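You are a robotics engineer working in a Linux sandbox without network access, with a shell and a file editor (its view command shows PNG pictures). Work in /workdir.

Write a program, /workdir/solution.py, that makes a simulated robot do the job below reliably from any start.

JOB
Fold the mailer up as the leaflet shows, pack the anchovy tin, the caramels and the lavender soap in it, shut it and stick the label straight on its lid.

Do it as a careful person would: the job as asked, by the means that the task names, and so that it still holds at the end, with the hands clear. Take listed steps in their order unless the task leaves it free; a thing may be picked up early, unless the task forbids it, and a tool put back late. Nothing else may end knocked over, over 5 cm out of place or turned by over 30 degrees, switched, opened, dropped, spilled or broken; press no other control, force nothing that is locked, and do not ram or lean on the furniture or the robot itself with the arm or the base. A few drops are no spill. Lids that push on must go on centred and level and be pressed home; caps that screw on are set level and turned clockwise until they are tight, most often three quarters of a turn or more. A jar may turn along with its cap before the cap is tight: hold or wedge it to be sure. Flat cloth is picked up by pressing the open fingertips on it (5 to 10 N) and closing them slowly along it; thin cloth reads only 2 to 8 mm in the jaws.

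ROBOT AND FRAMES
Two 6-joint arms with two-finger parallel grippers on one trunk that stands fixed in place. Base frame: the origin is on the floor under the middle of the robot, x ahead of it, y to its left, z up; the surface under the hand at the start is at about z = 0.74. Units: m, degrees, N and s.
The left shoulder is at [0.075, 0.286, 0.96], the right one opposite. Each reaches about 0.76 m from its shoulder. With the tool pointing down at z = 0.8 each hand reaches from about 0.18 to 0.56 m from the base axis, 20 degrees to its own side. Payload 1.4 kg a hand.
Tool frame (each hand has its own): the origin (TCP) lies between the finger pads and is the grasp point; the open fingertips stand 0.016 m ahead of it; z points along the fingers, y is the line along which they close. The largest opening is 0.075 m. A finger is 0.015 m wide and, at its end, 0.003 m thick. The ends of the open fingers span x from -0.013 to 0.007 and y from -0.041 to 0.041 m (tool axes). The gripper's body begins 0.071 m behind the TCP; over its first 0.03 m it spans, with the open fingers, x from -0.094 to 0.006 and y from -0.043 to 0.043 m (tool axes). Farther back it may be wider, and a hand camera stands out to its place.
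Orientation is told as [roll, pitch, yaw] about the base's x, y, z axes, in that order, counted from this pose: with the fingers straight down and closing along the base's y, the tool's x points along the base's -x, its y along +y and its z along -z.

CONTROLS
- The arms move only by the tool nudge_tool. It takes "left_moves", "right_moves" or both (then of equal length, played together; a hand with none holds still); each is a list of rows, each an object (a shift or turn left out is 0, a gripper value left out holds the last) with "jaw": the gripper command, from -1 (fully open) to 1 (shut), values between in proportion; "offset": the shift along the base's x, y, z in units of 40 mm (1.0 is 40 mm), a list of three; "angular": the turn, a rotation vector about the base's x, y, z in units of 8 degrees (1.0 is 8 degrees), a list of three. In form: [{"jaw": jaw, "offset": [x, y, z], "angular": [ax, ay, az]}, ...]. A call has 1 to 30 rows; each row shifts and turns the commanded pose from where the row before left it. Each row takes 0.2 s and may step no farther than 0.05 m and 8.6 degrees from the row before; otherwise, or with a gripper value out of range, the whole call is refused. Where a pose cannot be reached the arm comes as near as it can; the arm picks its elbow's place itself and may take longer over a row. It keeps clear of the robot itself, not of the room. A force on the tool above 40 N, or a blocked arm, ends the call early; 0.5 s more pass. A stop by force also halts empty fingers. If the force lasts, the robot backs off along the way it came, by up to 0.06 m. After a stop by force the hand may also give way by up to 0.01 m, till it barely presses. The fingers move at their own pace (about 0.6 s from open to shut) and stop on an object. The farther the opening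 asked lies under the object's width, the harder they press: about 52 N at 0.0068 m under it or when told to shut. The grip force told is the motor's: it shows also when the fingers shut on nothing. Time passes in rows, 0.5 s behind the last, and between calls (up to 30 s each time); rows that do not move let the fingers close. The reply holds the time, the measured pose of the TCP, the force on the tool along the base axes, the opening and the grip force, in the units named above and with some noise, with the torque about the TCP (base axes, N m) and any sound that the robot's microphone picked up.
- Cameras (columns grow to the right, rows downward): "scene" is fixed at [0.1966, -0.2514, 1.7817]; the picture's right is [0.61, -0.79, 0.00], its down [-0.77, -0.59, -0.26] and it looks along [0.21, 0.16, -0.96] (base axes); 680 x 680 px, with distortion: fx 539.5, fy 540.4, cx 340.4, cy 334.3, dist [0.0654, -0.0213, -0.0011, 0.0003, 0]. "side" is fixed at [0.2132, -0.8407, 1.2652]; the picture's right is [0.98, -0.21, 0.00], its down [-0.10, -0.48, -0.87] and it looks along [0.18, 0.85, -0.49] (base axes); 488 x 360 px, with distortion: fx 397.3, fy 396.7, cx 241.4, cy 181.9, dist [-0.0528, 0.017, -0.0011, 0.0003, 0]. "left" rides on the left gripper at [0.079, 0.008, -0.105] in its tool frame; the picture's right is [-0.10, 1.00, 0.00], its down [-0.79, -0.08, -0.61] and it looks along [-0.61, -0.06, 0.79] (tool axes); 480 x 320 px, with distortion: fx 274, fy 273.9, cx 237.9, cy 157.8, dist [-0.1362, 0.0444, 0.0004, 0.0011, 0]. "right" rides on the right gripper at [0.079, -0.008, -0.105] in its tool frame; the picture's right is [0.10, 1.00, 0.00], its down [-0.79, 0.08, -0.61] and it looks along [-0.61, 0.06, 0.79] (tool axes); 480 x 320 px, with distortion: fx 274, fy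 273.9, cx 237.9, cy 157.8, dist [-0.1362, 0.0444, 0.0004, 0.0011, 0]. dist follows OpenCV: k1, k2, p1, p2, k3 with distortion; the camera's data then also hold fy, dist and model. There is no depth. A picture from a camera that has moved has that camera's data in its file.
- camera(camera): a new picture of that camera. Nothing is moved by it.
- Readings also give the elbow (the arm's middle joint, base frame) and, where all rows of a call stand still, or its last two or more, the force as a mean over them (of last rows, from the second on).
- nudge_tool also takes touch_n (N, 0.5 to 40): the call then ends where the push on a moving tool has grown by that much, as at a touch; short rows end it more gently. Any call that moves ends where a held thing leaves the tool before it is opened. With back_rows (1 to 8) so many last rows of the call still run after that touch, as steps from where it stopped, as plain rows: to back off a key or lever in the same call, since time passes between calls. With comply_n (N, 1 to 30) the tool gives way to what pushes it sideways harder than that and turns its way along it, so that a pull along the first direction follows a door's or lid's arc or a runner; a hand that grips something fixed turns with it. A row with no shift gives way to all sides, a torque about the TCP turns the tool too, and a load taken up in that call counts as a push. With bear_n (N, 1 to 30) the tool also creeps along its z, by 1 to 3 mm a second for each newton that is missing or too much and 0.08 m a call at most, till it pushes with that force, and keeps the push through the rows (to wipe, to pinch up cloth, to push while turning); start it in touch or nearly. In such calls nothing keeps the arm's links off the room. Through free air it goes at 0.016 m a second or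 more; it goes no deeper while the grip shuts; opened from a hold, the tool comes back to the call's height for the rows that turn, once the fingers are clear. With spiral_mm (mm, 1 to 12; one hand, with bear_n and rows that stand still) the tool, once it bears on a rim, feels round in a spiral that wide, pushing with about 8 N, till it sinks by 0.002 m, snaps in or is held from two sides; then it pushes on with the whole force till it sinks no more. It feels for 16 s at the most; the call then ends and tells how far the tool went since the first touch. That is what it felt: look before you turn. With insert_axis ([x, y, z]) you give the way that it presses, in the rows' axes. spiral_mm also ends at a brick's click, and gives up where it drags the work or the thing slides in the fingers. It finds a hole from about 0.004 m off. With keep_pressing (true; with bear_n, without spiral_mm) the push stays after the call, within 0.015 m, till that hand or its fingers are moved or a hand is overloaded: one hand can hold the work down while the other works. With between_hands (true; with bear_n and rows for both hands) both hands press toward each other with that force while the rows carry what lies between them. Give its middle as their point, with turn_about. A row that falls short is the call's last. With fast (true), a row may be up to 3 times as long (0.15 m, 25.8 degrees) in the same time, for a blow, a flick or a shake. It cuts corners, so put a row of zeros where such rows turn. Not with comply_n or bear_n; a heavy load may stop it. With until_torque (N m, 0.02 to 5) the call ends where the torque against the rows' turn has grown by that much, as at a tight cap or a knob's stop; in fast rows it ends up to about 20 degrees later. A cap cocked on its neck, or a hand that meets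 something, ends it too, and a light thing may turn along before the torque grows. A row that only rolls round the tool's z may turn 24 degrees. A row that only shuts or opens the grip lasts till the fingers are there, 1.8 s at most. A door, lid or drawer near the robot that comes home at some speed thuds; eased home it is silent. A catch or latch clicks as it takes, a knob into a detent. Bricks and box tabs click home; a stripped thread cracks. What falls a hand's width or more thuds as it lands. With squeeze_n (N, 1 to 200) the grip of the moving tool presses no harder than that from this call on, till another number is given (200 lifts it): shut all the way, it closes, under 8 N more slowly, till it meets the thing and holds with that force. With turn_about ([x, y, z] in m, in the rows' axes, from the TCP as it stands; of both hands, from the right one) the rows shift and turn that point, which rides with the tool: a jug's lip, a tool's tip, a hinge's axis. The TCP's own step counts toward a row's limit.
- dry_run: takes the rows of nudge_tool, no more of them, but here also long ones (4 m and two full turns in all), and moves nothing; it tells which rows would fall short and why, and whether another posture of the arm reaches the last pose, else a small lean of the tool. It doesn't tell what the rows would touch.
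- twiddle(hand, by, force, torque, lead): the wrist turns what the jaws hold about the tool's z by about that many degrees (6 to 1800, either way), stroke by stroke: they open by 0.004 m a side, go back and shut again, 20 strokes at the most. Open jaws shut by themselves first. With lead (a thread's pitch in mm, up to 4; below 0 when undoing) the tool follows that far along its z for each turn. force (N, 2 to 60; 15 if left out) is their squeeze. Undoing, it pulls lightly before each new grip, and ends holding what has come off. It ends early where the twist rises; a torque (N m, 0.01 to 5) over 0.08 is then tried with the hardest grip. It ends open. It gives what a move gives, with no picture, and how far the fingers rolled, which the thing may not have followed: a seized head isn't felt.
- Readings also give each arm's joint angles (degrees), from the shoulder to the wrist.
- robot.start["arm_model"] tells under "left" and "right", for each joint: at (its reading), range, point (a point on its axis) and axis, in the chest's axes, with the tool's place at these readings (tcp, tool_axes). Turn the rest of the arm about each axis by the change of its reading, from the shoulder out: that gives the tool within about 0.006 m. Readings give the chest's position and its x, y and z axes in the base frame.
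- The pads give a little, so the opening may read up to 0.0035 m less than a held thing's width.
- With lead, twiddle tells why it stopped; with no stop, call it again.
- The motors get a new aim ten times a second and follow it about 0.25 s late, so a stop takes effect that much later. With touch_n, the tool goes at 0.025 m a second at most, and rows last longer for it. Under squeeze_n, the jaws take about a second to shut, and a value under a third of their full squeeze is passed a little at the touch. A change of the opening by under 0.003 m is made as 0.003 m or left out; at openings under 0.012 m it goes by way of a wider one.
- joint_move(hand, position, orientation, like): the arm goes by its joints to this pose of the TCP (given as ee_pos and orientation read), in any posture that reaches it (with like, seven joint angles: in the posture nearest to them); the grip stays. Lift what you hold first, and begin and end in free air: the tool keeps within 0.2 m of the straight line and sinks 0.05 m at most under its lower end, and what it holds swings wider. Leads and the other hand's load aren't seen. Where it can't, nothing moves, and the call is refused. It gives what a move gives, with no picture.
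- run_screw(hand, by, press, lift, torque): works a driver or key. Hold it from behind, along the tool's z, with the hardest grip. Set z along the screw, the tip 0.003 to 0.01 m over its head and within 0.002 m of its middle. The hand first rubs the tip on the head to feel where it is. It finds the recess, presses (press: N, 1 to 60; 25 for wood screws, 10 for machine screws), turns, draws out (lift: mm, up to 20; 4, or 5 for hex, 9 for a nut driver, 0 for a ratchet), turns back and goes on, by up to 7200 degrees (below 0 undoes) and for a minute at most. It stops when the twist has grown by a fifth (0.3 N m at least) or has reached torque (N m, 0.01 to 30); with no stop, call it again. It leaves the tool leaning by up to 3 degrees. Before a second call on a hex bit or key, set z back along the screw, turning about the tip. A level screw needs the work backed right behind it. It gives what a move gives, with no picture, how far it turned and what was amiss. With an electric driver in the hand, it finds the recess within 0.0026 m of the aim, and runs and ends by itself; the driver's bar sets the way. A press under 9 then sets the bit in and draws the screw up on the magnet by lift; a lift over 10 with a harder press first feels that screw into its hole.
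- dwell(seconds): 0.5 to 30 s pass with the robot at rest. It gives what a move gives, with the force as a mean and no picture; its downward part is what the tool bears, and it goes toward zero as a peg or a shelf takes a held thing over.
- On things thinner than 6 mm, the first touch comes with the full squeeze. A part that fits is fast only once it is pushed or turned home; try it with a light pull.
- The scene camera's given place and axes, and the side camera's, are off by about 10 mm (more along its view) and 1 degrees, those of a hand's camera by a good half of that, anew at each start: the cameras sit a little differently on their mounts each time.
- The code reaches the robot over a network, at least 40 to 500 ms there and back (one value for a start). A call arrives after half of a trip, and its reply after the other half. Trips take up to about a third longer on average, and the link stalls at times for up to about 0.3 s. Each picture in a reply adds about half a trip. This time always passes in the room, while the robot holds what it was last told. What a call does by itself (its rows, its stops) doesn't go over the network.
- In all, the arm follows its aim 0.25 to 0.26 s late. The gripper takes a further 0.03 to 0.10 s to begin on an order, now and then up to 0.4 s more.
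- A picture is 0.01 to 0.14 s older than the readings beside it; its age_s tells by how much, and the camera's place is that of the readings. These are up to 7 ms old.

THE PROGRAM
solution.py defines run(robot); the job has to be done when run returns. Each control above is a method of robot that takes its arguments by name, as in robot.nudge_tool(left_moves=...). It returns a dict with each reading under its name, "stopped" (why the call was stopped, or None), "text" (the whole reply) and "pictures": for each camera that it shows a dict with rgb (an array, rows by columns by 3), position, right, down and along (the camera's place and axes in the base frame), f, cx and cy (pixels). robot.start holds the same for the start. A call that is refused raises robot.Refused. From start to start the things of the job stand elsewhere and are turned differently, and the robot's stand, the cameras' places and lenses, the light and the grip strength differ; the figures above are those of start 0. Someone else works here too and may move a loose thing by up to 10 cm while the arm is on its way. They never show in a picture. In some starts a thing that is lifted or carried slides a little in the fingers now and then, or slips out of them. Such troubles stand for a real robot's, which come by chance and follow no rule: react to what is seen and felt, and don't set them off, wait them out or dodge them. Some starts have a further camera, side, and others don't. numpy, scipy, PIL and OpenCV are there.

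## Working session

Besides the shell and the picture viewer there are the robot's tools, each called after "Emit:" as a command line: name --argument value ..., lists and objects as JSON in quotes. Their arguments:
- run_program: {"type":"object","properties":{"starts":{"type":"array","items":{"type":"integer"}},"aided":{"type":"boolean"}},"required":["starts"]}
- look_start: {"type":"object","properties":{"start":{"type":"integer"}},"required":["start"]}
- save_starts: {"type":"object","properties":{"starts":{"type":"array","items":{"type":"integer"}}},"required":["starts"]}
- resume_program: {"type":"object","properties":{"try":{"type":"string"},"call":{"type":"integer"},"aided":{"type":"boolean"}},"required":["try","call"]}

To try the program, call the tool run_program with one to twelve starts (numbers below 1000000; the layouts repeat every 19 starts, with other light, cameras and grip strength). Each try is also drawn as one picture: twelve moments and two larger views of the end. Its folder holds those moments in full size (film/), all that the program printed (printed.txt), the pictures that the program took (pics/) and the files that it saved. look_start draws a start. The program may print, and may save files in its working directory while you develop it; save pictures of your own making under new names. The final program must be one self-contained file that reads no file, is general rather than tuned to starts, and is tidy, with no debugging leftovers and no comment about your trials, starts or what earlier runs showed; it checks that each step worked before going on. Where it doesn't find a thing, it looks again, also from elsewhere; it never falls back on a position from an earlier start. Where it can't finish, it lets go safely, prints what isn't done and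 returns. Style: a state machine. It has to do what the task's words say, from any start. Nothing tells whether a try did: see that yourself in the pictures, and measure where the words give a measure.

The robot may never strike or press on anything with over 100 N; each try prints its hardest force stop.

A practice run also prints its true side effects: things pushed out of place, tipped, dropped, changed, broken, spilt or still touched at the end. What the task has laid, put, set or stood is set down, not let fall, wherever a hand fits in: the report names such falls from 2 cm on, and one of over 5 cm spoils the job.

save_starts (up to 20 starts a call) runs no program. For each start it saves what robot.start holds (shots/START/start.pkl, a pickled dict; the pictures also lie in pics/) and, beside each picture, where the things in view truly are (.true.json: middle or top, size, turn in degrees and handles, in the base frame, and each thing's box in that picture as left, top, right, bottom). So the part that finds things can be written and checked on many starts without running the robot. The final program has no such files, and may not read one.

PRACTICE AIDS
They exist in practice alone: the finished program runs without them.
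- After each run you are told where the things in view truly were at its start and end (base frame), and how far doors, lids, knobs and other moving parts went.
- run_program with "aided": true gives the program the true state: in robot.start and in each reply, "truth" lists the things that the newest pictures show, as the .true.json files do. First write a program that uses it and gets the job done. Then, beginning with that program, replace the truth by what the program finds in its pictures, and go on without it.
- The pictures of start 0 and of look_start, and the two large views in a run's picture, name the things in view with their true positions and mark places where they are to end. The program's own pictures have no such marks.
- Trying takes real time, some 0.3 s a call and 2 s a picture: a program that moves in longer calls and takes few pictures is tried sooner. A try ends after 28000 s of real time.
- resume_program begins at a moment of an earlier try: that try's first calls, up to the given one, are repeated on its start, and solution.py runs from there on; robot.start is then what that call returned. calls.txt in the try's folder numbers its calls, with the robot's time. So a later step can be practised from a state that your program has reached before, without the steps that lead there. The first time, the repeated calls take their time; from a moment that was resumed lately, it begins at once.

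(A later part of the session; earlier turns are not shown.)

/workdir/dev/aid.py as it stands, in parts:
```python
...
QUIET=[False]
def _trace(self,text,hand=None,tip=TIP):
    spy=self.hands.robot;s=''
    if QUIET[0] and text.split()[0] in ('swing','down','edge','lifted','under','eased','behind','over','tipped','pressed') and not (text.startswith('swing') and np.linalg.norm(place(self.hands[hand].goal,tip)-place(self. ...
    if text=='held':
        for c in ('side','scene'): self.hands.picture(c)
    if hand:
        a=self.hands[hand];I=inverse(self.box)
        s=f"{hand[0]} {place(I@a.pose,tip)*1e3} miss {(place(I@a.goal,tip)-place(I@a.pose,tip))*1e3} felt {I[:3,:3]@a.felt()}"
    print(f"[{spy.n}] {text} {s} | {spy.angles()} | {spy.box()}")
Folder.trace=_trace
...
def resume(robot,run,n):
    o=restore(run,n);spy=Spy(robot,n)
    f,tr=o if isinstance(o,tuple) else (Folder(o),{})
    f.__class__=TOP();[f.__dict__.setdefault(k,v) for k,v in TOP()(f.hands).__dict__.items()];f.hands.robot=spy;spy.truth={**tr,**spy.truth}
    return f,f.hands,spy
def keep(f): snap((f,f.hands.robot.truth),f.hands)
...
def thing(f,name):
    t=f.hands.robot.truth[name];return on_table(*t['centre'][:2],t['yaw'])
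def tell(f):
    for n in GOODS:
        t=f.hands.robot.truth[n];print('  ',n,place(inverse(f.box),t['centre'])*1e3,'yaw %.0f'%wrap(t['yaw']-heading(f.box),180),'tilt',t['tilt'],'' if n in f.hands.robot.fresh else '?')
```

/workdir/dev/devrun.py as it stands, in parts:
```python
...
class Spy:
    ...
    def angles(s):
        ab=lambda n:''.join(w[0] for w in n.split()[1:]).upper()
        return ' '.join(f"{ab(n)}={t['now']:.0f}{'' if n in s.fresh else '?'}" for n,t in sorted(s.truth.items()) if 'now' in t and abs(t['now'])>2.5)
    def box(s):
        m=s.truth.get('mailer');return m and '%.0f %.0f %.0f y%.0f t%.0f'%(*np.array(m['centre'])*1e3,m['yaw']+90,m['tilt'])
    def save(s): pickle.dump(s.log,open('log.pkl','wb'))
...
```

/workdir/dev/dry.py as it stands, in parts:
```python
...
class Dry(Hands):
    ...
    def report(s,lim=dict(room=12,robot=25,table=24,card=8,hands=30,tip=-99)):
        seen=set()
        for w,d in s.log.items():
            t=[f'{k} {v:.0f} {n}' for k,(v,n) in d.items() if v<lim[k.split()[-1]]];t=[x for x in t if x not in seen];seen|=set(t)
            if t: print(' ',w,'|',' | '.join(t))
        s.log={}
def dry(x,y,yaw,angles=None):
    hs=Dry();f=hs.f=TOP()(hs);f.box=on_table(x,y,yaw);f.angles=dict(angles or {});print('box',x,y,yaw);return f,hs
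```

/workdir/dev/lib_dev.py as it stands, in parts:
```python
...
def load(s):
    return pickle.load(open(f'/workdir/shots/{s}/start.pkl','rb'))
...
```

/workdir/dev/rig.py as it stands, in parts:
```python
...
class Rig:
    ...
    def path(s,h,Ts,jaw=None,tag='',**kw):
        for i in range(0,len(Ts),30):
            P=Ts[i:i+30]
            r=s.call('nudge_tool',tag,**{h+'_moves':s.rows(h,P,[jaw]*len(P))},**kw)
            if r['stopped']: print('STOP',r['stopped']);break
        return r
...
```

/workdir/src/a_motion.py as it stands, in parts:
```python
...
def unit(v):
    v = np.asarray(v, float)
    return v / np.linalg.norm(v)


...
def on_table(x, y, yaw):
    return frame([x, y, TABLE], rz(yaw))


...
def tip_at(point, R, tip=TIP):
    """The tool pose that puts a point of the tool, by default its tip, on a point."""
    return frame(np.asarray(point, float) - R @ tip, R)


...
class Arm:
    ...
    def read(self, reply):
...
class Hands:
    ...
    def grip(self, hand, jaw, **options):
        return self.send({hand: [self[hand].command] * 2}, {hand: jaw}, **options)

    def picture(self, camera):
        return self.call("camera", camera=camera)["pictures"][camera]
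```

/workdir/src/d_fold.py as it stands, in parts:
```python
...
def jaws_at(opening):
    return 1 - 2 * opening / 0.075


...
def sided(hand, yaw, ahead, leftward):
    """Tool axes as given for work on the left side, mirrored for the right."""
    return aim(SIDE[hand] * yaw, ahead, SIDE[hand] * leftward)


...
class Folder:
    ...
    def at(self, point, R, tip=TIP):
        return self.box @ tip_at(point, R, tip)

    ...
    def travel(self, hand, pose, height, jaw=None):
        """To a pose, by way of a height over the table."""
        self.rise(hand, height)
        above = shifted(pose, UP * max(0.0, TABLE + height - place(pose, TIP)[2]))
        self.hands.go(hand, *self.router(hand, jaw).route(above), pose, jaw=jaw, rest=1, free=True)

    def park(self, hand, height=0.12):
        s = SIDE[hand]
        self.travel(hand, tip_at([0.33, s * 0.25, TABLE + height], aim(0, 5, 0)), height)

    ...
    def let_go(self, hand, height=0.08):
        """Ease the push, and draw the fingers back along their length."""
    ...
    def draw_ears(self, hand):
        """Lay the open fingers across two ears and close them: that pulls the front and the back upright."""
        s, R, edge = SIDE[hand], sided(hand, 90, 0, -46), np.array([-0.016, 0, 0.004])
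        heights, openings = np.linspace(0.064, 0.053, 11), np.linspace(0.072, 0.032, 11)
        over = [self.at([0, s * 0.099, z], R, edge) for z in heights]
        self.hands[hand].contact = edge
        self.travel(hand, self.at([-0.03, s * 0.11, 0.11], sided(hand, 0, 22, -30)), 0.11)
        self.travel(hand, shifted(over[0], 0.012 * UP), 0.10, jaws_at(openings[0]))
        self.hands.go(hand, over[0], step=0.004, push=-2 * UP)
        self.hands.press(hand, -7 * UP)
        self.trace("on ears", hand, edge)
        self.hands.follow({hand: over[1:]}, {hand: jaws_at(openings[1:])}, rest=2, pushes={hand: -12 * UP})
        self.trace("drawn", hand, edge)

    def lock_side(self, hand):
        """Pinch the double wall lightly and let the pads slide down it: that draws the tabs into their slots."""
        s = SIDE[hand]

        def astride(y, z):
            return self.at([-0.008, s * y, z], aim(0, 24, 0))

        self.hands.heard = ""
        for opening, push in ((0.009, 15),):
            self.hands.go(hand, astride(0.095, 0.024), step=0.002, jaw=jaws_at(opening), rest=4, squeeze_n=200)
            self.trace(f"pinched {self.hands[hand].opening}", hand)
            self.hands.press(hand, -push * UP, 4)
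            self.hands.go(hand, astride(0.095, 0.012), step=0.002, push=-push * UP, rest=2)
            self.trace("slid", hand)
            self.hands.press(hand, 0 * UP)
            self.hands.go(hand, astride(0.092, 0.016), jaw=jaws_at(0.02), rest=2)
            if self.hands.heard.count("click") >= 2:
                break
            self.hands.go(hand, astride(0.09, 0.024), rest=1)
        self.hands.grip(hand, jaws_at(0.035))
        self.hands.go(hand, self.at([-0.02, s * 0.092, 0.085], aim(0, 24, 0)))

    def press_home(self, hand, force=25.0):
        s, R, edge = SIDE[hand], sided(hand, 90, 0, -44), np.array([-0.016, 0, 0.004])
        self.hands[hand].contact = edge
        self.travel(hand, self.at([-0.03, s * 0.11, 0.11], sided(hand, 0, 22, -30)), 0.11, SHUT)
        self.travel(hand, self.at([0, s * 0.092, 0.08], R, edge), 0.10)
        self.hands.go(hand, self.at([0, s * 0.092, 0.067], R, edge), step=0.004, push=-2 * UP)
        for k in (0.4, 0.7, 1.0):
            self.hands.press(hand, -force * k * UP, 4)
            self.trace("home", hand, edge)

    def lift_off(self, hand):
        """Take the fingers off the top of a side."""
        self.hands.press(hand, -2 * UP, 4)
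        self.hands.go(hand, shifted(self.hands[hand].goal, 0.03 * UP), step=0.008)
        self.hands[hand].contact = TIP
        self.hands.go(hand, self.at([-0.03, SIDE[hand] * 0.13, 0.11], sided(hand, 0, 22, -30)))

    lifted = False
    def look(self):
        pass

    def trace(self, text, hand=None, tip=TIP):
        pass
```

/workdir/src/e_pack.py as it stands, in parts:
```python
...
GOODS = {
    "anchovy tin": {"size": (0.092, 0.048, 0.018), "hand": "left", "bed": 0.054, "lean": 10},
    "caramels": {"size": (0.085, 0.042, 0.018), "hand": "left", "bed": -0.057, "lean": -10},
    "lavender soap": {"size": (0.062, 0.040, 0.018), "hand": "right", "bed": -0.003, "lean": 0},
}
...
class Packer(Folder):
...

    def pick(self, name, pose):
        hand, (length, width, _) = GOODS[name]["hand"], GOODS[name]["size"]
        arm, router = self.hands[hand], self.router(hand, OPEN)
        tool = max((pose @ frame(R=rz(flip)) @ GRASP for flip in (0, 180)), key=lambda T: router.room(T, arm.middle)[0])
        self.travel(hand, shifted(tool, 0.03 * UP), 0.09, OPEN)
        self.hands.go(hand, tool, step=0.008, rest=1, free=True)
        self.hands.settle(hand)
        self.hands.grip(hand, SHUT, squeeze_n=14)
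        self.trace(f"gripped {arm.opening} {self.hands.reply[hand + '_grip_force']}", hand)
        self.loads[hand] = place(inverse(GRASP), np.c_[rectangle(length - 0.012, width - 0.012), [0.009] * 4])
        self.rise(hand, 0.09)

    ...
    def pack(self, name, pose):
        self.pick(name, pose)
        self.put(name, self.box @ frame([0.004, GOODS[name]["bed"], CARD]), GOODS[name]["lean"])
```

```bash
cd /workdir; python3 - <<'E'
import pickle
for run,h,lo,hi in ((51,'left',484,503),(48,'right',388,398),(44,'right',388,396),(41,'right',386,392)):
  L=pickle.load(open(f'/workdir/runs/0{run}_start5/log.pkl','rb'));print(run)
  for e in L:
    r=e['r']
    if 'left_opening' in r and lo<=e['n']<=hi:
        t={x['name']:x.get('now') for x in r.get('truth',[])}
        m=e['kw'].get(h+'_moves',[])
        print(e['n'],r['clock'],len(m),r[h+'_opening'],r[h+'_grip_force'],[t.get(f'mailer {h} '+k) for k in('outer wall','wall top','inner wall')],e['kw'].get('squeeze_n'),[round((1-x['jaw'])*37.5,1) for x in m if 'jaw' in x][-1:],(r['stopped'] or '')[:20])
L=pickle.load(open('/workdir/runs/052_start5/log.pkl','rb'))
print([e['r']['text'] for e in L if e['n']==485][0])
E
```

```text
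51
484 857.0 4 0.0382 0.2 [88.3, 17.8, 126.3] 25 [38.2] 
485 858.6 4 0.026 2.4 [90.4, 19.7, 136.5] 25 [28.0] 
486 861.7 9 0.01 6.3 [90.4, 56.0, 121.8] 200 [9.0] stopped in row 9 (le
487 863.3 4 0.0096 5.4 [90.4, 58.1, 121.0] None [] 
488 865.7 8 0.0094 4.6 [90.4, 60.2, 119.3] None [] 
489 867.0 3 0.0094 4.1 [90.4, 60.3, 119.2] None [] 
490 868.9 3 0.0198 0.2 [89.9, 50.1, 119.4] None [20.0] 
491 870.0 2 0.0198 1.0 [89.9, 49.9, 119.4] None [] 
492 872.1 7 0.0086 31.8 [90.4, 58.6, 120.9] 200 [8.5] 
493 874.2 4 0.0088 23.6 [90.4, 58.3, 121.2] None [] stopped in row 4 (le
494 878.5 18 0.0088 23.9 [90.4, 60.4, 119.2] None [] 
495 879.9 3 0.0088 24.2 [90.4, 60.6, 119.1] None [] 
496 881.3 3 0.02 0.8 [89.9, 52.1, 117.6] None [20.0] 
497 882.4 2 0.02 1.0 [89.8, 51.6, 117.8] None [] 
498 884.3 7 0.0084 51.9 [90.4, 58.9, 120.6] 200 [9.0] stopped in row 4 (le
499 885.8 4 0.0084 52.0 [90.4, 60.4, 119.2] None [] 
500 888.0 7 0.0084 51.4 [90.4, 60.4, 119.2] None [] 
501 889.3 3 0.0084 51.7 [90.4, 60.4, 119.3] None [] 
502 891.1 3 0.0208 0.3 [89.8, 50.8, 117.4] None [20.0] 
503 892.8 2 0.0184 1.2 [90.0, 50.5, 120.0] None [] 
48
389 691.9 3 0.0234 11.6 [90.3, 83.6, 81.3] 200 [24.0] 
390 693.9 2 0.0224 1.4 [89.0, 85.2, 80.9] None [] 
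391 696.2 8 0.0094 5.8 [89.9, 70.3, 109.7] 200 [9.0] 
392 697.8 4 0.0094 5.5 [89.9, 70.6, 109.4] None [] 
393 699.3 4 0.0096 6.0 [89.9, 70.6, 109.4] None [] 
394 700.9 4 0.0096 6.5 [89.9, 71.0, 109.0] None [] 
395 703.4 9 0.0098 7.8 [89.7, 80.3, 100.1] None [] 
396 704.7 3 0.0096 6.0 [89.7, 80.3, 100.0] None [] 
397 706.5 5 0.0244 0.1 [89.6, 80.1, 99.2] 200 [24.0] 
44
389 692.1 4 0.024 10.1 [90.0, 85.9, 78.4] 30 [23.0] 
390 694.3 4 0.0198 0.8 [89.1, 74.9, 94.5] 30 [20.0] stopped in row 4 (ri
391 695.8 4 0.016 5.9 [89.9, 72.2, 100.3] 30 [17.0] 
392 697.3 4 0.0142 0.6 [89.5, 70.6, 104.4] 30 [14.0] stopped in row 2 (ri
393 699.4 4 0.0112 0.2 [89.9, 69.4, 109.4] 30 [11.0] 
394 700.9 4 0.0086 37.6 [90.0, 69.6, 110.5] None [0.0] 
395 702.6 4 0.0086 37.9 [90.0, 69.5, 110.5] None [] 
396 703.8 2 0.0086 38.1 [90.0, 69.5, 110.5] 15 [0.0] 
41
386 687.0 4 0.0386 0.6 [89.6, 91.3, 49.1] 25 [38.2] 
387 688.6 4 0.0308 0.5 [89.6, 91.7, 62.1] 25 [32.1] 
388 690.6 4 0.0272 1.2 [89.0, 91.8, 70.5] 25 [27.0] 
389 692.7 7 0.0086 30.3 [90.0, 69.6, 110.5] 30 [0.0] 
390 694.1 2 0.0296 0.1 [89.8, 69.5, 109.2] 200 [30.0] 
391 696.8 0 0.0296 0.1 [89.8, 69.5, 109.1] None [] 
clock: 860.3
left_ee_pos: [0.3764, 0.0798, 0.7802]
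left_orientation: [-2.4, -23.2, -6.7]
left_ft_force: [0.1, 1.6, 2.9]
left_mean force: [-2.36, 1.85, 0.35]
left_wrist_torque: [0.15, -0.05, 0.11]
left_opening: 0.0084
left_grip_force: 45.4
left_joint angles: [35.8, 29.0, 0.0, 117.7, 11.6, 98.9, 26.8]
left_elbow: [0.1801, 0.213, 1.191]
right_ee_pos: [0.3702, -0.0974, 0.812]
right_orientation: [-6.2, 43.6, -102.9]
right_ft_force: [0.4, -0.3, 2.7]
right_mean force: [-0.94, 0.3, 24.64]
right_wrist_torque: [-0.08, -0.02, -0.02]
right_opening: 0.0
right_grip_force: 34.9
right_joint angles: [10.8, 29.9, 0.0, 132.5, 3.8, 47.9, 116.5]
right_elbow: [0.209, -0.272, 1.189]
left joints allow a turn about the tool's z of: [150.0, -90.0]
chest position: [-0.0003, -0.0002, 0.9599]
chest axes: [[1.0, 0.0, 0.0002], [0.0, 1.0, 0.0], [-0.0002, 0.0, 1.0]]
stopped in row 9 (left hand): the held thing left the tool; the commanded pose is now the measured one
```

```bash
cd /workdir; python3 - <<'E'
s=open('src/d_fold.py').read()
old=s[s.index('        self.hands.heard = ""'):s.index('    def press_home')]
new='''        arm, self.hands.heard = self.hands[hand], ""
        self.hands.go(hand, astride(0.095, 0.024), step=0.002, jaw=SHUT, rest=4, squeeze_n=25)
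        self.trace(f"pinched {arm.opening} {self.hands.reply[hand + '_grip_force']}", hand)
        for squeeze in (10, 13, 8):
            self.hands.grip(hand, jaws_at(0.018), squeeze_n=200)
            if "click" in self.hands.heard:
                break
            self.hands.go(hand, astride(0.095, 0.031), step=0.004, rest=1)
            self.hands.grip(hand, SHUT, squeeze_n=squeeze)
            self.trace(f"pinched {arm.opening} {self.hands.reply[hand + '_grip_force']}", hand)
            for push, z in zip((8, 13, 17, 20, 23, 26, 29), np.linspace(0.031, 0.013, 7)):
                self.hands.go(hand, astride(0.095, z), step=0.002, push=-push * UP, rest=1)
                self.trace(f"slid {push} {arm.opening} {self.hands.reply[hand + '_grip_force']}", hand)
                if "click" in self.hands.heard or arm.tip[2] < TABLE + 0.012:
                    break
            self.hands.go(hand, astride(0.095, arm.tip[2] - TABLE), rest=2)
        self.hands.grip(hand, jaws_at(0.035), squeeze_n=200)
        self.hands.go(hand, self.at([-0.02, s * 0.092, 0.085], aim(0, 24, 0)))

'''
s=s.replace(old,new)
open('src/d_fold.py','w').write(s)
E
cat > solution.py <<'E'
import sys; sys.path.insert(0,'/workdir/dev')
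from aid import *
def run(robot):
    QUIET[0]=False
    f,hs,spy=resume(robot,52,484)
    try:
        h='left'
        f.lock_side(h);f.look();keep(f)
    except Trouble as e: print('TROUBLE',e)
    finally: spy.save()
E
python3 - <<'E'
s=open('/workdir/dev/aid.py').read()
s=s.replace('''    print(f"[{spy.n}] {text} {s} | {spy.angles()} | {spy.box()}")''','''    A=spy.angles().replace('?','').split();last=getattr(spy,'lastA',[]);spy.lastA=A
    if text!='see': A=[a for a in A if a not in last]
    B=spy.box();B0=getattr(spy,'lastB','');spy.lastB=B
    print(f"[{spy.n}] {text} {s} | {' '.join(A)} | {B if B!=B0 else ''}")''')
open('/workdir/dev/aid.py','w').write(s)
E
```

```text
(no output)
```

Emit:
resume_program --try "runs/052_start5" --call 484 --aided true

```text
start 5: the program crashed; ended at 860 s after 1 calls; force stops 0; side effects: gp box left side is still touched; gp box left inner is still touched; gp box right roll is still touched; picture: runs/053_start5/film.png
truly, at the start (base frame, m): mailer middle [0.387, -0.059, 0.741], turned -102.0 degrees; anchovy tin middle [0.393, 0.273, 0.749], turned -74.0 degrees; mailer inside top [0.391, -0.06, 0.743], turned -102.0 degrees; caramels middle [0.613, 0.199, 0.749], turned 107.0 degrees; lavender soap middle [0.326, -0.37, 0.749], turned 77.0 degrees; label middle [0.448, -0.416, 0.815], turned -95.0 degrees; mailer left front ear middle [0.326, 0.078, 0.741], turned to -0.0 degrees (shut 90.0, open 0.0); mailer front wall middle [0.299, -0.04, 0.741], turned to 0.0 degrees (shut 90.0, open 0.0); mailer left outer wall middle [0.415, 0.068, 0.741], turned to -0.0 degrees (shut 90.0, open 0.0); mailer right front ear middle [0.274, -0.159, 0.741], turned to -0.0 degrees (shut 90.0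, open 0.0); mailer left wall top middle [0.422, 0.102, 0.741], turned to 0.0 degrees (shut 90.0, open 0.0); mailer right outer wall middle [0.359, -0.186, 0.741], turned to -0.0 degrees (shut 90.0, open 0.0); mailer right wall top middle [0.352, -0.22, 0.741], turned to 0.0 degrees (shut 90.0, open 0.0); mailer left inner wall middle [0.429, 0.135, 0.741], turned to 0.0 degrees (shut 90.0, open 0.0); mailer right inner wall middle [0.345, -0.254, 0.741], turned to 0.0 degrees (shut 90.0, open 0.0); mailer right back ear middle [0.448, -0.197, 0.741], turned to 0.0 degrees (shut 90.0, open 0.0)
truly, at the end (base frame, m): mailer middle [0.38, -0.012, 0.742], turned -97.0 degrees; anchovy tin middle [0.357, 0.453, 0.749], turned 11.0 degrees; mailer inside top [0.384, -0.012, 0.743], turned -97.0 degrees; caramels middle [0.61, 0.179, 0.749], turned 107.0 degrees; lavender soap middle [0.326, -0.37, 0.749], turned 77.0 degrees; label middle [0.448, -0.416, 0.815], turned -95.0 degrees; mailer left inner wall middle [0.39, 0.07, 0.775], turned to 72.3 degrees (shut 90.0, open 0.0); mailer left outer wall middle [0.392, 0.086, 0.774], turned to 89.4 degrees (shut 90.0, open 0.0); mailer right wall top middle [0.368, -0.105, 0.804], turned to 92.0 degrees (shut 90.0, open 0.0); mailer left front ear middle [0.358, 0.087, 0.773], turned to 89.5 degrees (shut 90.0, open 0.0); mailer left wall top middle [0.392, 0.083, 0.805], turned to 90.9 degrees (shut 90.0, open 0.0); mailer right inner wall middle [0.369, -0.103, 0.773], turned to 88.4 degrees (shut 90.0, open 0.0); mailer right outer wall middle [0.368, -0.109, 0.773], turned to 90.4 degrees (shut 90.0, open 0.0); mailer left back ear middle [0.425, 0.078, 0.773], turned to 89.5 degrees (shut 90.0, open 0.0); mailer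 right front ear middle [0.335, -0.102, 0.773], turned to 90.0 degrees (shut 90.0, open 0.0); mailer right back ear middle [0.402, -0.11, 0.773], turned to 90.0 degrees (shut 90.0, open 0.0)
truly, parts that move: mailer left front ear turns from 90 (shut) to 0 (open) degrees: -0 at the start, -0 to 90 on the way, 89.5 at the end; mailer front wall turns from 90 (shut) to 0 (open) degrees: 0 at the start, 0 to 87.8 on the way, 87.8 at the end; mailer left outer wall turns from 90 (shut) to 0 (open) degrees: -0 at the start, -0 to 90.4 on the way, 89.4 at the end; mailer right front ear turns from 90 (shut) to 0 (open) degrees: -0 at the start, -0 to 90 on the way, 90 at the end; mailer left wall top turns from 90 (shut) to 0 (open) degrees: 0 at the start, 0 to 98 on the way, 90.9 at the end; mailer right outer wall turns from 90 (shut) to 0 (open) degrees: -0 at the start, -0 to 90.4 on the way, 90.4 at the end; mailer right wall top turns from 90 (shut) to 0 (open) degrees: 0 at the start, 0 to 92 on the way, 92 at the end; mailer left inner wall turns from 90 (shut) to 0 (open) degrees: 0 at the start, 0 to 72.3 on the way, 72.3 at the end
Traceback (most recent call last):
  File "solution.py", line 8, in run
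    f.lock_side(h);f.look();keep(f)
    ~~~~~~~~~~~^^^
  File "/workdir/src/d_fold.py", line 395, in lock_side
    self.trace(f"pinched {arm.opening} {self.hands.reply[hand + '_grip_force']}", hand)
    ~~~~~~~~~~^^^^^^^^^^^^^^^^^^^^^^^^^^^^^^^^^^^^^^^^^^^^^^^^^^^^^^^^^^^^^^^^^^^^^^^^^
  File "/workdir/dev/aid.py", line 16, in _trace
    if text!='see': A=[a for a in A if a not in last]
                                       ^^^^^^^^^^^^^
TypeError: argument of type 'function' is not iterable
```

```bash
cd /workdir; sed -i "s/getattr(spy,'lastA',\[\])/spy.__dict__.get('lastA',[])/; s/getattr(spy,'lastB','')/spy.__dict__.get('lastB','')/" dev/aid.py
```

```text
(no output)
```

Emit:
resume_program --try "runs/052_start5" --call 484 --aided true

```text
start 5: the program ran to its end; ended at 877 s after 14 calls; force stops 0; side effects: gp box right roll is still touched; picture: runs/054_start5/film.png
truly, at the start (base frame, m): mailer middle [0.387, -0.059, 0.741], turned -102.0 degrees; anchovy tin middle [0.393, 0.273, 0.749], turned -74.0 degrees; mailer inside top [0.391, -0.06, 0.743], turned -102.0 degrees; caramels middle [0.613, 0.199, 0.749], turned 107.0 degrees; lavender soap middle [0.326, -0.37, 0.749], turned 77.0 degrees; label middle [0.448, -0.416, 0.815], turned -95.0 degrees; mailer left front ear middle [0.326, 0.078, 0.741], turned to -0.0 degrees (shut 90.0, open 0.0); mailer front wall middle [0.299, -0.04, 0.741], turned to 0.0 degrees (shut 90.0, open 0.0); mailer left outer wall middle [0.415, 0.068, 0.741], turned to -0.0 degrees (shut 90.0, open 0.0); mailer right front ear middle [0.274, -0.159, 0.741], turned to -0.0 degrees (shut 90.0, open 0.0); mailer left wall top middle [0.422, 0.102, 0.741], turned to 0.0 degrees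 (shut 90.0, open 0.0); mailer right outer wall middle [0.359, -0.186, 0.741], turned to -0.0 degrees (shut 90.0, open 0.0); mailer right wall top middle [0.352, -0.22, 0.741], turned to 0.0 degrees (shut 90.0, open 0.0); mailer left inner wall middle [0.429, 0.135, 0.741], turned to 0.0 degrees (shut 90.0, open 0.0); mailer right inner wall middle [0.345, -0.254, 0.741], turned to 0.0 degrees (shut 90.0, open 0.0); mailer right back ear middle [0.448, -0.197, 0.741], turned to 0.0 degrees (shut 90.0, open 0.0)
truly, at the end (base frame, m): mailer middle [0.38, -0.011, 0.741], turned -97.0 degrees; anchovy tin middle [0.357, 0.453, 0.749], turned 11.0 degrees; mailer inside top [0.384, -0.012, 0.743], turned -97.0 degrees; caramels middle [0.61, 0.179, 0.749], turned 107.0 degrees; lavender soap middle [0.326, -0.37, 0.749], turned 77.0 degrees; label middle [0.448, -0.416, 0.815], turned -95.0 degrees; mailer right wall top middle [0.368, -0.105, 0.804], turned to 92.4 degrees (shut 90.0, open 0.0); mailer left wall top middle [0.392, 0.083, 0.805], turned to 80.6 degrees (shut 90.0, open 0.0); mailer right inner wall middle [0.368, -0.102, 0.773], turned to 87.0 degrees (shut 90.0, open 0.0); mailer right outer wall middle [0.368, -0.109, 0.773], turned to 89.6 degrees (shut 90.0, open 0.0); mailer right back ear middle [0.401, -0.11, 0.772], turned to 89.5 degrees (shut 90.0, open 0.0); mailer left front ear middle [0.359, 0.088, 0.772], turned to 89.5 degrees (shut 90.0, open 0.0); mailer left inner wall middle [0.392, 0.08, 0.775], turned to 98.6 degrees (shut 90.0, open 0.0); mailer left outer wall middle [0.393, 0.087, 0.773], turned to 89.6 degrees (shut 90.0, open 0.0); mailer right lid wing middle [0.426, -0.128, 0.863], turned to 0.0 degrees (shut 90.0, open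 0.0); mailer left lid wing middle [0.454, 0.091, 0.863], turned to 1.3 degrees (shut 90.0, open 0.0)
truly, parts that move: mailer left front ear turns from 90 (shut) to 0 (open) degrees: -0 at the start, -0 to 89.6 on the way, 89.5 at the end; mailer front wall turns from 90 (shut) to 0 (open) degrees: 0 at the start, 0 to 0 on the way, 0 at the end; mailer left outer wall turns from 90 (shut) to 0 (open) degrees: -0 at the start, -0 to 90 on the way, 89.6 at the end; mailer right front ear turns from 90 (shut) to 0 (open) degrees: -0 at the start, -0 to 90 on the way, 89.5 at the end; mailer left wall top turns from 90 (shut) to 0 (open) degrees: 0 at the start, 0 to 98 on the way, 80.6 at the end; mailer right outer wall turns from 90 (shut) to 0 (open) degrees: -0 at the start, -0 to 90.4 on the way, 89.6 at the end; mailer right wall top turns from 90 (shut) to 0 (open) degrees: 0 at the start, 0 to 92.4 on the way, 92.4 at the end; mailer left inner wall turns from 90 (shut) to 0 (open) degrees: 0 at the start, 0 to 109.2 on the way, 98.6 at the end
[485] pinched 0.0218 23.6 l [-7.9 88.4 22.8] miss [-0.1  6.6  1.2] felt [0.1 1.2 1.3] | BW=88 FW=88 LBE=89 LFE=90 LIW=72 LOW=89 LWT=91 RBE=90 RFE=90 RIW=88 ROW=90 RWT=92 | 380 -12 742 y-7 t0
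   [487] STOPPED stopped in row 3 (left hand): the held thing left the tool; the commanded pose is now the measured one
[488] pinched 0.0088 18.6 l [-7.2 95.  29.6] miss [0.  0.4 0.1] felt [ 0.1  0.  -0.1] | LIW=108 LOW=90 LWT=72 RIW=87 | 380 -11 742 y-7 t0
[489] slid 8 0.009 18.3 l [-7.8 96.4 28.4] miss [-0.2 -1.4  2.6] felt [-0.7  0.1 -5.6] |  | 
[490] slid 13 0.0088 18.5 l [-9.  95.3 27.6] miss [ 1.  -0.3  0.4] felt [  0.2   0.  -12.7] |  | 380 -11 741 y-7 t0
[491] slid 17 0.009 19.1 l [-9.7 96.1 26.1] miss [ 1.7 -1.1 -1.1] felt [  0.8  -0.3 -18.1] | LIW=103 LWT=77 | 
   [492] >> heard: click, click
[492] slid 20 0.009 18.7 l [-11.7  97.9  23.6] miss [ 3.7 -2.9 -1.6] felt [  1.1  -0.5 -21.6] | BW=89 FW=89 LIW=100 LWT=81 | 
[498] see  | BW=89 FW=89 LBE=89 LFE=90 LIW=99 LOW=90 LWT=81 RBE=90 RFE=90 RIW=87 ROW=90 RWT=92 | 
--- snapshot at call 498
```

```bash
cd /workdir; python3 - <<'E'
s=open('src/d_fold.py').read()
s=s.replace('''        self.hands.go(hand, astride(0.095, 0.024), step=0.002, jaw=SHUT, rest=4, squeeze_n=25)
''','''        self.hands.go(hand, astride(0.095, 0.031), step=0.0012, jaw=SHUT, rest=2, squeeze_n=200)
''')
s=s.replace('''        self.travel(hand, self.at([-0.03, s * 0.11, 0.11], sided(hand, 0, 22, -30)), 0.11)
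''','').replace('''        self.travel(hand, self.at([-0.03, s * 0.11, 0.11], sided(hand, 0, 22, -30)), 0.11, SHUT)
        self.travel(hand, self.at([0, s * 0.092, 0.08], R, edge), 0.10)''','''        self.travel(hand, self.at([0, s * 0.092, 0.08], R, edge), 0.10, SHUT)''').replace('''        self.hands.go(hand, self.at([-0.03, SIDE[hand] * 0.13, 0.11], sided(hand, 0, 22, -30)))
''','')
open('src/d_fold.py','w').write(s)
E
cat > dev/t16.py <<'E'
from dry import *
import time
A={'front':88,'back':88,**{f'{h} {e}':90 for h in HANDS for e in('front ear','back ear','outer','top','inner')}}
for pose in ((0.38,-0.011,-7),(0.378,0,4)):
    f,hs=dry(*pose,A);t=time.time()
    f.press_home('right');f.press_home('left');f.lift_off('left');f.lift_off('right');f.park('left');f.park('right');hs.report();print(time.time()-t)
E
cd dev; python3 t16.py; cat check.py | head -70; cat opt.py o_ear.py
```

```text
box 0.38 -0.011 -7
  press_home:414/travel | r room 3 j5
1.4363977909088135
box 0.378 0 4
  press_home:414/travel | l room 5 j5
1.4212932586669922
"""Offline clearance checks."""
from devrun import *
from sol import *
_st=pickle.load(open('/workdir/shots/5/start.pkl','rb'))
ARM={h:Arm(h,_st) for h in HANDS}
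SEED={'right':np.radians([30,35,85,45,90,20]),'left':np.radians([-30,35,85,45,90,-20])}
def frames(arm,q):
    T,p,a=arm.chain(q)
    d=p[3]-p[2];d=d-a[3]*(d@a[3]);d=turn(a[3]*np.arctan2(0.06,0.245))@unit(d)
    return np.array([frame(p[3],np.c_[d,a[3],np.cross(d,a[3])]),frame(p[3],np.c_[-a[4],a[3],np.cross(-a[4],a[3])]),frame(p[5],np.c_[-a[4],np.cross(a[5],-a[4]),a[5]]),T])
def _model():
    M=[('fore',0,x,0,.007,.05,0,0) for x in (-.2,-.165,-.125,-.085,-.045)]+[('elbow',0,-.25,0,-.044,.066,0,0),('j4',1,-.036,0,.027,.047,0,0),('j5',1,.07,0,-.067,.031,0,0),('rail',3,-.1,.034,-.099,.013,1,0),('l4',1,.045,0,-.03,.035,0,0)]
    M+=[('j4',1,0,.012,0,.033,1,0),('l4',1,.03,0,-.04,.03,0,0),('j5',1,.04,0,-.074,.033,0,0),('l5',2,0,0,-.03,.03,0,0),('wrist',3,-.044,0,-.14,.031,0,0),('wrist',3,-.044,0,-.11,.031,0,0)]
    M+=[('body',3,x,y,-.086,.015,1,0) for x in (-.08,-.056,-.032,-.009) for y in (.01,.029)]+[('rail',3,-.085,.035,-.105,.016,1,0),('rail',3,-.044,.04,-.1,.014,1,0)]
    M+=[('cam',3,.088,0,-.115,.025,0,0),('stalk',3,.04,0,-.125,.012,0,0)]
    for z,t in ((-.06,.024),(-.045,.017),(-.03,.011),(-.018,.008),(-.008,.006),(0.002,.0045),(.010,.0035)):
        r=max(t/2,.003);back=np.interp(z,[-.058,-.03,.016],[-.094,-.047,-.005])+r*1.3
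        for x in np.linspace(.007-r,min(back,.007-r),int((.007-back)/max(1.5*r,.008))+2): M.append(('finger' if z<-.01 else 'tip',3,x,t-r,z,r,1,1))
    M+=[(m[0],m[1],m[2],-m[3],m[4],m[5],m[6],-m[7]) for m in M if m[6]]
    return np.array([m[0] for m in M]),np.array([m[1:] for m in M])
NAME,MOD=_model();RAD=MOD[:,4];LINK=MOD[:,0].astype(int)
def spheres(h,q,opening):
    F=frames(ARM[h],q)[LINK];p=MOD[:,1:4].copy();p[:,1]+=MOD[:,6]*opening/2
    return np.einsum('nij,nj->ni',F[:,:3,:3],p)+F[:,:3,3]
def body(S):
    e=np.stack([S[:,0]-0.16,np.maximum(S[:,2]-0.865,0.79-S[:,2])],-1)
    d=np.linalg.norm(np.maximum(e,0),axis=-1)+np.minimum(e.max(-1),0)
    sh=np.linalg.norm(np.c_[S[:,0]-0.065,abs(S[:,1])-0.3,np.maximum(S[:,2]-0.96,0)],axis=1)-0.055
    return np.minimum(d,sh)-RAD
def poly_dist(P,poly):
    a=poly;b=np.roll(poly,-1,0);d=b-a;v=P[:,None,:2]-a
    t=np.clip((v*d).sum(-1)/(d*d).sum(-1),0,1);e=np.linalg.norm(v-t[...,None]*d,axis=-1).min(1)
    c=((a[:,1]>P[:,1,None])!=(b[:,1]>P[:,1,None]))&(v[...,0]<d[:,0]*v[...,1]/np.where(d[:,1]==0,1e-9,d[:,1]))
    return np.hypot(np.where(c.sum(1)%2,0,e),P[:,2]-CARD/2)-CARD/2
def panel_gaps(S,B,angles):
    T=folded(angles);return {n:poly_dist(place(inverse(B@T[n]),S),PANELS[n][3])-RAD for n in PANELS}
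def clear(B,angles,poses,openings=None,touch=None,seeds=None,push=None):
    """poses: hand -> pose in the box frame. Returns dict of margins (mm / deg) with names."""
    out={};S={};C={}
    for h,P in poses.items():
        q=ARM[h].solve(B@P,(seeds or SEED)[h]);room=ARM[h].room(q)
        out[h[0]+' room']=(room,'' if q is None else 'j%d'%np.minimum(q-ARM[h].limits[:,0],ARM[h].limits[:,1]-q).argmin())
        if q is None: continue
        if seeds: seeds[h]=q
        S[h]=spheres(h,q,(openings or {}).get(h,0));qc=q+ARM[h].levers(q).T@(B[:3,:3]@np.array((push or {}).get(h,[0,0,0.])))/STIFFNESS;C[h]=spheres(h,qc,(openings or {}).get(h,0));b=np.minimum(body(S[h]),body(C[h]));out[h[0]+' room']=(min(room,ARM[h].room(qc)+5),out[h[0]+' room'][1]);out[h[0]+' robot']=(b.min()*1e3,NAME[b.argmin()])
        t=np.where(MOD[:,3]*(LINK==3)+(LINK!=3)*-1>-0.035,1,S[h][:,2]-TABLE-RAD);out[h[0]+' table']=(t.min()*1e3,NAME[t.argmin()])
        best=(999,'')
        for n,d in panel_gaps(S[h],B,angles).items():
            if n in (touch or {}).get(h,()): d=np.where((NAME=='tip')|(NAME=='finger'),1,d)
            elif abs(folded(angles)[n][2,2]-1)<1e-6 and abs(folded(angles)[n][2,3])<1e-6: continue
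            best=min(best,(d.min()*1e3,f'{NAME[d.argmin()]}/{n}'))
        out[h[0]+' card']=best
    if len(S)==2:
        d=np.min([np.linalg.norm(X['left'][:,None]-Y['right'][None],axis=-1) for X in (S,C) for Y in (S,C)],0)-RAD[:,None]-RAD;a,b=np.unravel_index(d.argmin(),d.shape)
        out['hands']=(d.min()*1e3,f'{NAME[a]}/{NAME[b]}')
    return out
def report(title,frames_):
    """frames_: list of clear() results; prints the worst of each."""
    worst={}
    for k,f in enumerate(frames_):
        for n,(v,w) in f.items():
            if n not in worst or v<worst[n][0]: worst[n]=(v,w,k)
    print(title,'|',' | '.join(f'{n} {v:.0f} {w}@{k}' for n,(v,w,k) in worst.items() if v<(25 if 'room' in n or 'table' in n else 40)))
from check import *
W=dict(room=1.5,robot=1.0,table=2.0,card=1.5,hands=1.0)
def worst(frames_):
    return min((v*W[n.split()[-1]],f'{n} {v:.0f} {w}@{k}') for k,f in enumerate(frames_) for n,(v,w) in f.items())
def search(title,fn,x0,steps,lo,hi,cap=40,cost=lambda x:0,n=160,seed=0):
    """fn(x) -> list of clear() results."""
    rng=np.random.default_rng(seed);x=np.array(x0,float);steps=np.array(steps,float)
    sc=lambda x:min(cap,worst(fn(x))[0])-cost(x);b=sc(x)
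    for i in range(n):
        y=np.clip(x+steps*rng.integers(-2,3,len(x))*(rng.random(len(x))<0.4),lo,hi)
        if (y==x).all(): continue
        s=sc(y)
        if s>b: x,b=y,s
    report(f'{title} {x.tolist()} score {b:.0f}',fn(x));return x
from opt import *
import sys
BOX=[on_table(0.381,-0.012,-6),on_table(0.372,0.005,5)]
def make(end,hold_at):
    sx=-1 if end=='front' else 1;ear=f'left {end} ear'
    def fn(x):
        out=[]
        for B,other in zip(BOX,(0,85)):
          seeds=dict(SEED)
          for a in (-15,20,55,90,120,145):
            ang={'front':80,'back':79,ear:a,'right front ear':other,'right back ear':other}
            if end=='front': ang['left back ear']=85
            T=folded(ang)[ear];R=aim(*[np.interp(a,[0,70,145],x[k:9:3]) for k in range(3)])
            P=tip_at(place(T,[sx*0.075,0.138,-0.005]),R)
            H=tip_at([x[9]/1e3,x[10]/1e3,CARD],aim(*x[11:14]))
            c=clear(B,ang,{'left':P,'right':H},touch={'left':[ear]},seeds=seeds,push={'right':[0,0,-22]})
            S=spheres('left',seeds['left'],0);d=panel_gaps(S,B,ang)[ear];e=np.where(NAME=='finger',d,1)
            c['ear card']=(e.min()*1e3*(3 if a<60 else 1)+(6 if a<60 else 16),'')
            c['l table']=(c.get('l table',(99,''))[0]-20,'')
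            out.append(c)
        return out
    return fn
end=sys.argv[1]
x0={'front':[60,20,-20,40,0,-30,20,-10,-20,0,-35,90,10,30],'back':[40,-15,-30,60,10,-35,70,20,-25,-20,-60,60,15,35]}[end]
search(end,make(end,0),x0,[8,4,4]*3+[6,8,10,4,4],[-150,-30,-60]*3+[-45,-85,-80,-20,-10],[80,45,20]*3+[45,0,150,40,50],cap=25,n=350,cost=lambda x:0.002*abs(x[10])+0.004*np.abs(np.diff(x[:9].reshape(3,3),axis=0)).sum())
```

```bash
cd /workdir; cat > dev/t6.py <<'E'
from dry import *
A={'front':88,'back':88,**{f'{h} {e}':90 for h in HANDS for e in('front ear','back ear','outer','top','inner')}}
for pose in ((0.38,-0.011,-7),):
    f,hs=dry(*pose,A)
    f.pack('anchovy tin',on_table(.357,.453,11));hs.report()
    try: f.pack('caramels',on_table(.61,.179,107))
    except Trouble as e: print(e)
    hs.report();f.park('left');f.pack('lavender soap',on_table(.326,-.37,77));hs.report()
E
cd dev; python3 t6.py; cat lay.py; python3 - <<'E'
import sys;sys.path.insert(0,'/workdir/dev')
import json,glob,numpy as np
for s in range(19):
    d={}
    for f in glob.glob(f'/workdir/shots/{s}/pics/*.true.json'):
        j=json.load(open(f));j=j if isinstance(j,list) else j['things']
        for t in j: d[t['name']]=t
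    o=f'{s:2d}'
    for n in ('mailer','anchovy tin','caramels','lavender soap','label'):
        t=d.get(n)
        if not t: o+=' | '+' '*20;continue
        c=t['centre'];sh=0.286 if n in('anchovy tin','caramels') else -0.286
        o+=' | %.2f %5.2f %4.0f'%(c[0],c[1],t['yaw']+(90 if n=='mailer' else 0))+(' r%.2f'%np.hypot(c[0]-.075,c[1]-sh) if n!='mailer' else '')
    print(o)
E
```

```text
box 0.38 -0.011 -7
the left hand has no room at [0.6 0.2 0.8]
  pack:43/put | r robot 24 cam
from aid import *
import json,cv2
def things(s):
    t={}
    for fn in glob.glob(f'/workdir/shots/{s}/pics/*.true.json'):
        for x in json.load(open(fn))['things']: t[x['name']]=x
    return t
if __name__=='__main__':
    ims=[];k=240
    for s in range(19):
        t=things(s);im=np.full((250,340,3),255,np.uint8);px=lambda P:np.int32(np.c_[170-P[:,1]*k,262-P[:,0]*k])
        m=t['mailer'];B=on_table(*m['centre'][:2],m['yaw']+90)
        for n,p in PANELS.items():
            cv2.fillPoly(im,[px(place(B,np.c_[p[3],0*p[3][:,0]]))],(255,170,120) if n in('lid','tuck') else (255,200,170))
            cv2.polylines(im,[px(place(on_table(.38,0,0),np.c_[p[3],0*p[3][:,0]]))],True,(170,170,170))
        o=[]
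        for n,x in t.items():
            if n.startswith('mailer') or 'size' not in x: continue
            a,b=np.array(x['size'][:2])/2;T=on_table(*x['centre'][:2],x['yaw'])
            if n=='label': a=b=.042
            cv2.fillPoly(im,[px(place(T,[[a,b,0],[a,-b,0],[-a,-b,0],[-a,b,0]]))],{'anch':(0,200,230),'cara':(0,0,220),'lave':(200,0,160),'labe':(90,90,90) if 'feeder' in n else (0,200,0)}.get(n[:4],(0,0,0)))
            o.append(f"{n[:4] if 'feed' not in n else 'feed'} {x['centre'][0]:.2f} {x['centre'][1]:.2f} {x['yaw']:.0f} r{np.hypot(x['centre'][0]-.075,abs(x['centre'][1])-.286):.2f}")
        for sg in(1,-1): cv2.circle(im,tuple(px(np.array([[.075,.286*sg]]))[0].tolist()),int(.5*k),(200,220,200))
        cv2.putText(im,str(s),(4,18),0,.6,(0,0,0),2);cv2.rectangle(im,(0,0),(339,249),(0,0,0));ims.append(im);print(s,' | '.join(sorted(o)))
    ims.append(ims[0]*0)
    cv2.imwrite('/workdir/pics/m.png',np.vstack([np.hstack(ims[i:i+4]) for i in range(0,20,4)]))
 0 | 0.42 -0.06    1 | 0.65  0.22    6 r0.58 | 0.36  0.35  -70 r0.30 | 0.34 -0.37  -23 r0.28 | 0.47 -0.36  -68 r0.40
 1 | 0.27  0.18  -14 | 0.46  0.40   -3 r0.40 | 0.50  0.55 -111 r0.50 | 0.34 -0.11 -152 r0.32 | 0.46 -0.12 -120 r0.42
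 2 | 0.34  0.14   36 | 0.64  0.30  -92 r0.56 | 0.46  0.47  -97 r0.42 | 0.39 -0.25  -18 r0.31 | 0.55 -0.22 -113 r0.48
 3 | 0.39 -0.04  149 | 0.45  0.21   57 r0.39 | 0.24  0.25  161 r0.17 | 0.43 -0.36  -96 r0.37 | 0.52 -0.38 -102 r0.45
 4 | 0.26  0.04   -9 | 0.20  0.46  -31 r0.21 | 0.39  0.37    9 r0.32 | 0.27 -0.29   42 r0.20 | 0.39 -0.26  -83 r0.31
 5 | 0.39 -0.06  -12 | 0.39  0.27  -74 r0.32 | 0.61  0.20  107 r0.54 | 0.33 -0.37   77 r0.26 | 0.45 -0.42  -95 r0.40
 6 | 0.46  0.11    6 | 0.45  0.55 -162 r0.46 | 0.61  0.44   95 r0.56 | 0.48 -0.25   53 r0.41 | 0.62 -0.15  -84 r0.56
 7 | 0.38  0.08   -3 | 0.38  0.38   27 r0.32 | 0.59  0.33  -65 r0.52 | 0.61 -0.12  -94 r0.56 | 0.43 -0.22  -64 r0.36
 8 | 0.41  0.07  -28 | 0.38  0.45 -127 r0.34 | 0.61  0.41   38 r0.55 | 0.34 -0.29  137 r0.26 | 0.56 -0.23 -103 r0.49
 9 | 0.38  0.05  -26 | 0.40  0.31   29 r0.32 | 0.63  0.18   17 r0.57 | 0.36 -0.42   20 r0.32 | 0.63 -0.28  -65 r0.56
10 | 0.38  0.16    3 | 0.54  0.41 -138 r0.48 | 0.53  0.60   34 r0.55 | 0.45 -0.16   96 r0.40 | 0.57 -0.07 -104 r0.54
11 | 0.37  0.10   52 | 0.47  0.58 -140 r0.50 | 0.28  0.36  105 r0.22 | 0.43 -0.34  -38 r0.36 | 0.63 -0.21 -119 r0.56
12 | 0.38  0.05  -15 | 0.53  0.31 -177 r0.46 | 0.35  0.40 -127 r0.29 | 0.48 -0.26   84 r0.40 | 0.67 -0.27 -121 r0.59
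13 | 0.41  0.09  126 | 0.36  0.46  150 r0.33 | 0.49  0.48  135 r0.46 | 0.27 -0.13  137 r0.25 | 0.58 -0.14  -89 r0.53
14 | 0.40  0.08  -17 | 0.44  0.37 -145 r0.38 | 0.60  0.28  106 r0.52 | 0.35 -0.24  -80 r0.28 | 0.59 -0.28  -95 r0.51
15 | 0.46  0.01  264 | 0.53  0.34 -155 r0.45 | 0.36  0.21   62 r0.30 | 0.45 -0.35 -161 r0.38 | 0.59 -0.38  -88 r0.52
16 | 0.42  0.12   66 | 0.56  0.55  -89 r0.56 | 0.39  0.49  142 r0.38 | 0.48 -0.26 -167 r0.41 | 0.59 -0.25  -77 r0.52
17 | 0.38 -0.05   37 | 0.43  0.35   74 r0.36 | 0.31  0.27 -127 r0.24 | 0.62 -0.25  -39 r0.55 | 0.49 -0.43 -110 r0.44
18 | 0.40  0.13  -10 | 0.51  0.40   10 r0.45 | 0.60  0.29  163 r0.53 | 0.65 -0.12  -95 r0.60 | 0.40 -0.26  -75 r0.33
```

```bash
cd /workdir; python3 - <<'E'
s=open('src/e_pack.py').read()
s=s.replace('''    def pick(self, name, pose):''','''    def fetch(self, name, pose, to):
        """Draw a thing that lies far off nearer, with the fingertips pressed on its top."""
        hand, height = GOODS[name]["hand"], GOODS[name]["size"][2]
        start, end = pose[:3, 3] + height * UP, np.r_[to, TABLE + height]
        outward = start - [0.075, SIDE[hand] * 0.286, 0]
        R = rz(np.degrees(np.arctan2(outward[1], outward[0]))) @ aim(0, 35, 0)
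        self.travel(hand, tip_at(start + 0.014 * UP, R, SPINE), 0.08, SHUT)
        self.hands.go(hand, tip_at(start, R, SPINE), step=0.005, push=-4 * UP, rest=1)
        self.trace("on top", hand)
        self.hands.go(hand, tip_at(end, R, SPINE), step=0.008, push=-4 * UP + 1.5 * unit(end - start), rest=1)
        self.trace("fetched", hand)
        self.let_go(hand)

    def pick(self, name, pose):''')
open('src/e_pack.py','w').write(s)
E
cat > solution.py <<'E'
import sys; sys.path.insert(0,'/workdir/dev')
from aid import *
def run(robot):
    QUIET[0]=False
    f,hs,spy=resume(robot,54,498)
    try:
        f.press_home('left');f.lift_off('left');f.lift_off('right');f.park('left');f.park('right');f.look();keep(f)
        f.pack('anchovy tin',thing(f,'anchovy tin'));f.park('left');f.look();tell(f)
        f.fetch('caramels',thing(f,'caramels'),[0.46,0.29]);f.park('left');f.look();hs.picture('left');tell(f);keep(f)
        f.pack('caramels',thing(f,'caramels'));f.park('left');f.look();tell(f)
        f.pack('lavender soap',thing(f,'lavender soap'));f.park('right');f.look();tell(f);keep(f)
    except Trouble as e: print('TROUBLE',e)
    finally: spy.save()
E
```

```text
(no output)
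```

Emit:
resume_program --try "runs/054_start5" --call 498 --aided true

```text
start 5: the program ran to its end; ended at 894 s after 9 calls; force stops 0; side effects: none; picture: runs/055_start5/film.png
truly, at the start (base frame, m): mailer middle [0.387, -0.059, 0.741], turned -102.0 degrees; anchovy tin middle [0.393, 0.273, 0.749], turned -74.0 degrees; mailer inside top [0.391, -0.06, 0.743], turned -102.0 degrees; caramels middle [0.613, 0.199, 0.749], turned 107.0 degrees; lavender soap middle [0.326, -0.37, 0.749], turned 77.0 degrees; label middle [0.448, -0.416, 0.815], turned -95.0 degrees; mailer left front ear middle [0.326, 0.078, 0.741], turned to -0.0 degrees (shut 90.0, open 0.0); mailer front wall middle [0.299, -0.04, 0.741], turned to 0.0 degrees (shut 90.0, open 0.0); mailer left outer wall middle [0.415, 0.068, 0.741], turned to -0.0 degrees (shut 90.0, open 0.0); mailer right front ear middle [0.274, -0.159, 0.741], turned to -0.0 degrees (shut 90.0, open 0.0); mailer left wall top middle [0.422, 0.102, 0.741], turned to 0.0 degrees (shut 90.0, open 0.0); mailer right outer wall middle [0.359, -0.186, 0.741], turned to -0.0 degrees (shut 90.0, open 0.0); mailer right wall top middle [0.352, -0.22, 0.741], turned to 0.0 degrees (shut 90.0, open 0.0); mailer left inner wall middle [0.429, 0.135, 0.741], turned to 0.0 degrees (shut 90.0, open 0.0); mailer right inner wall middle [0.345, -0.254, 0.741], turned to 0.0 degrees (shut 90.0, open 0.0); mailer right back ear middle [0.448, -0.197, 0.741], turned to 0.0 degrees (shut 90.0, open 0.0)
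truly, at the end (base frame, m): mailer middle [0.38, -0.011, 0.741], turned -97.0 degrees; anchovy tin middle [0.357, 0.453, 0.749], turned 11.0 degrees; mailer inside top [0.384, -0.012, 0.743], turned -97.0 degrees; caramels middle [0.61, 0.179, 0.749], turned 107.0 degrees; lavender soap middle [0.326, -0.37, 0.749], turned 77.0 degrees; label middle [0.448, -0.416, 0.815], turned -95.0 degrees; mailer right wall top middle [0.368, -0.106, 0.804], turned to 92.3 degrees (shut 90.0, open 0.0); mailer left wall top middle [0.392, 0.083, 0.804], turned to 92.5 degrees (shut 90.0, open 0.0); mailer right inner wall middle [0.368, -0.102, 0.773], turned to 87.0 degrees (shut 90.0, open 0.0); mailer right outer wall middle [0.368, -0.109, 0.773], turned to 89.6 degrees (shut 90.0, open 0.0); mailer right back ear middle [0.401, -0.11, 0.772], turned to 89.5 degrees (shut 90.0, open 0.0); mailer left lid wing middle [0.454, 0.091, 0.863], turned to 1.3 degrees (shut 90.0, open 0.0); mailer right lid wing middle [0.426, -0.128, 0.863], turned to 0.0 degrees (shut 90.0, open 0.0); mailer left inner wall middle [0.392, 0.079, 0.773], turned to 86.8 degrees (shut 90.0, open 0.0); mailer left outer wall middle [0.392, 0.087, 0.773], turned to 89.6 degrees (shut 90.0, open 0.0); mailer left front ear middle [0.359, 0.087, 0.772], turned to 89.5 degrees (shut 90.0, open 0.0)
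truly, parts that move: mailer left front ear turns from 90 (shut) to 0 (open) degrees: -0 at the start, -0 to 89.6 on the way, 89.5 at the end; mailer front wall turns from 90 (shut) to 0 (open) degrees: 0 at the start, 0 to 0 on the way, 0 at the end; mailer left outer wall turns from 90 (shut) to 0 (open) degrees: -0 at the start, -0 to 90 on the way, 89.6 at the end; mailer right front ear turns from 90 (shut) to 0 (open) degrees: -0 at the start, -0 to 90 on the way, 89.5 at the end; mailer left wall top turns from 90 (shut) to 0 (open) degrees: 0 at the start, 0 to 98 on the way, 92.5 at the end; mailer right outer wall turns from 90 (shut) to 0 (open) degrees: -0 at the start, -0 to 90.4 on the way, 89.6 at the end; mailer right wall top turns from 90 (shut) to 0 (open) degrees: 0 at the start, 0 to 92.4 on the way, 92.3 at the end; mailer left inner wall turns from 90 (shut) to 0 (open) degrees: 0 at the start, 0 to 109.2 on the way, 86.8 at the end
[502] home l [-2.2 94.2 64.3] miss [ 2.2 -2.2  2.7] felt [-0.1 -0.5 -9.7] | BW=89 FW=89 LBE=89 LFE=90 LIW=99 LOW=90 LWT=81 RBE=90 RFE=90 RIW=87 ROW=90 RWT=92 | 380 -11 741 y-7 t0
[503] home l [-3.  94.3 61.6] miss [ 3.  -2.3  5.4] felt [ -0.4  -0.  -16.5] | LIW=88 LWT=92 | 
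[504] home l [-5.6 95.  58.9] miss [ 5.6 -3.   8.1] felt [ -0.2   0.  -23.6] | LIW=87 LWT=94 | 
   [507] >> right hand out of reach, approached as far as the arm can: row 2 (row 2: joint 6 at its end (1 is at the shoulder); short by 0.027 m and 6.0 degrees)
TROUBLE an arm fell short of its path
```

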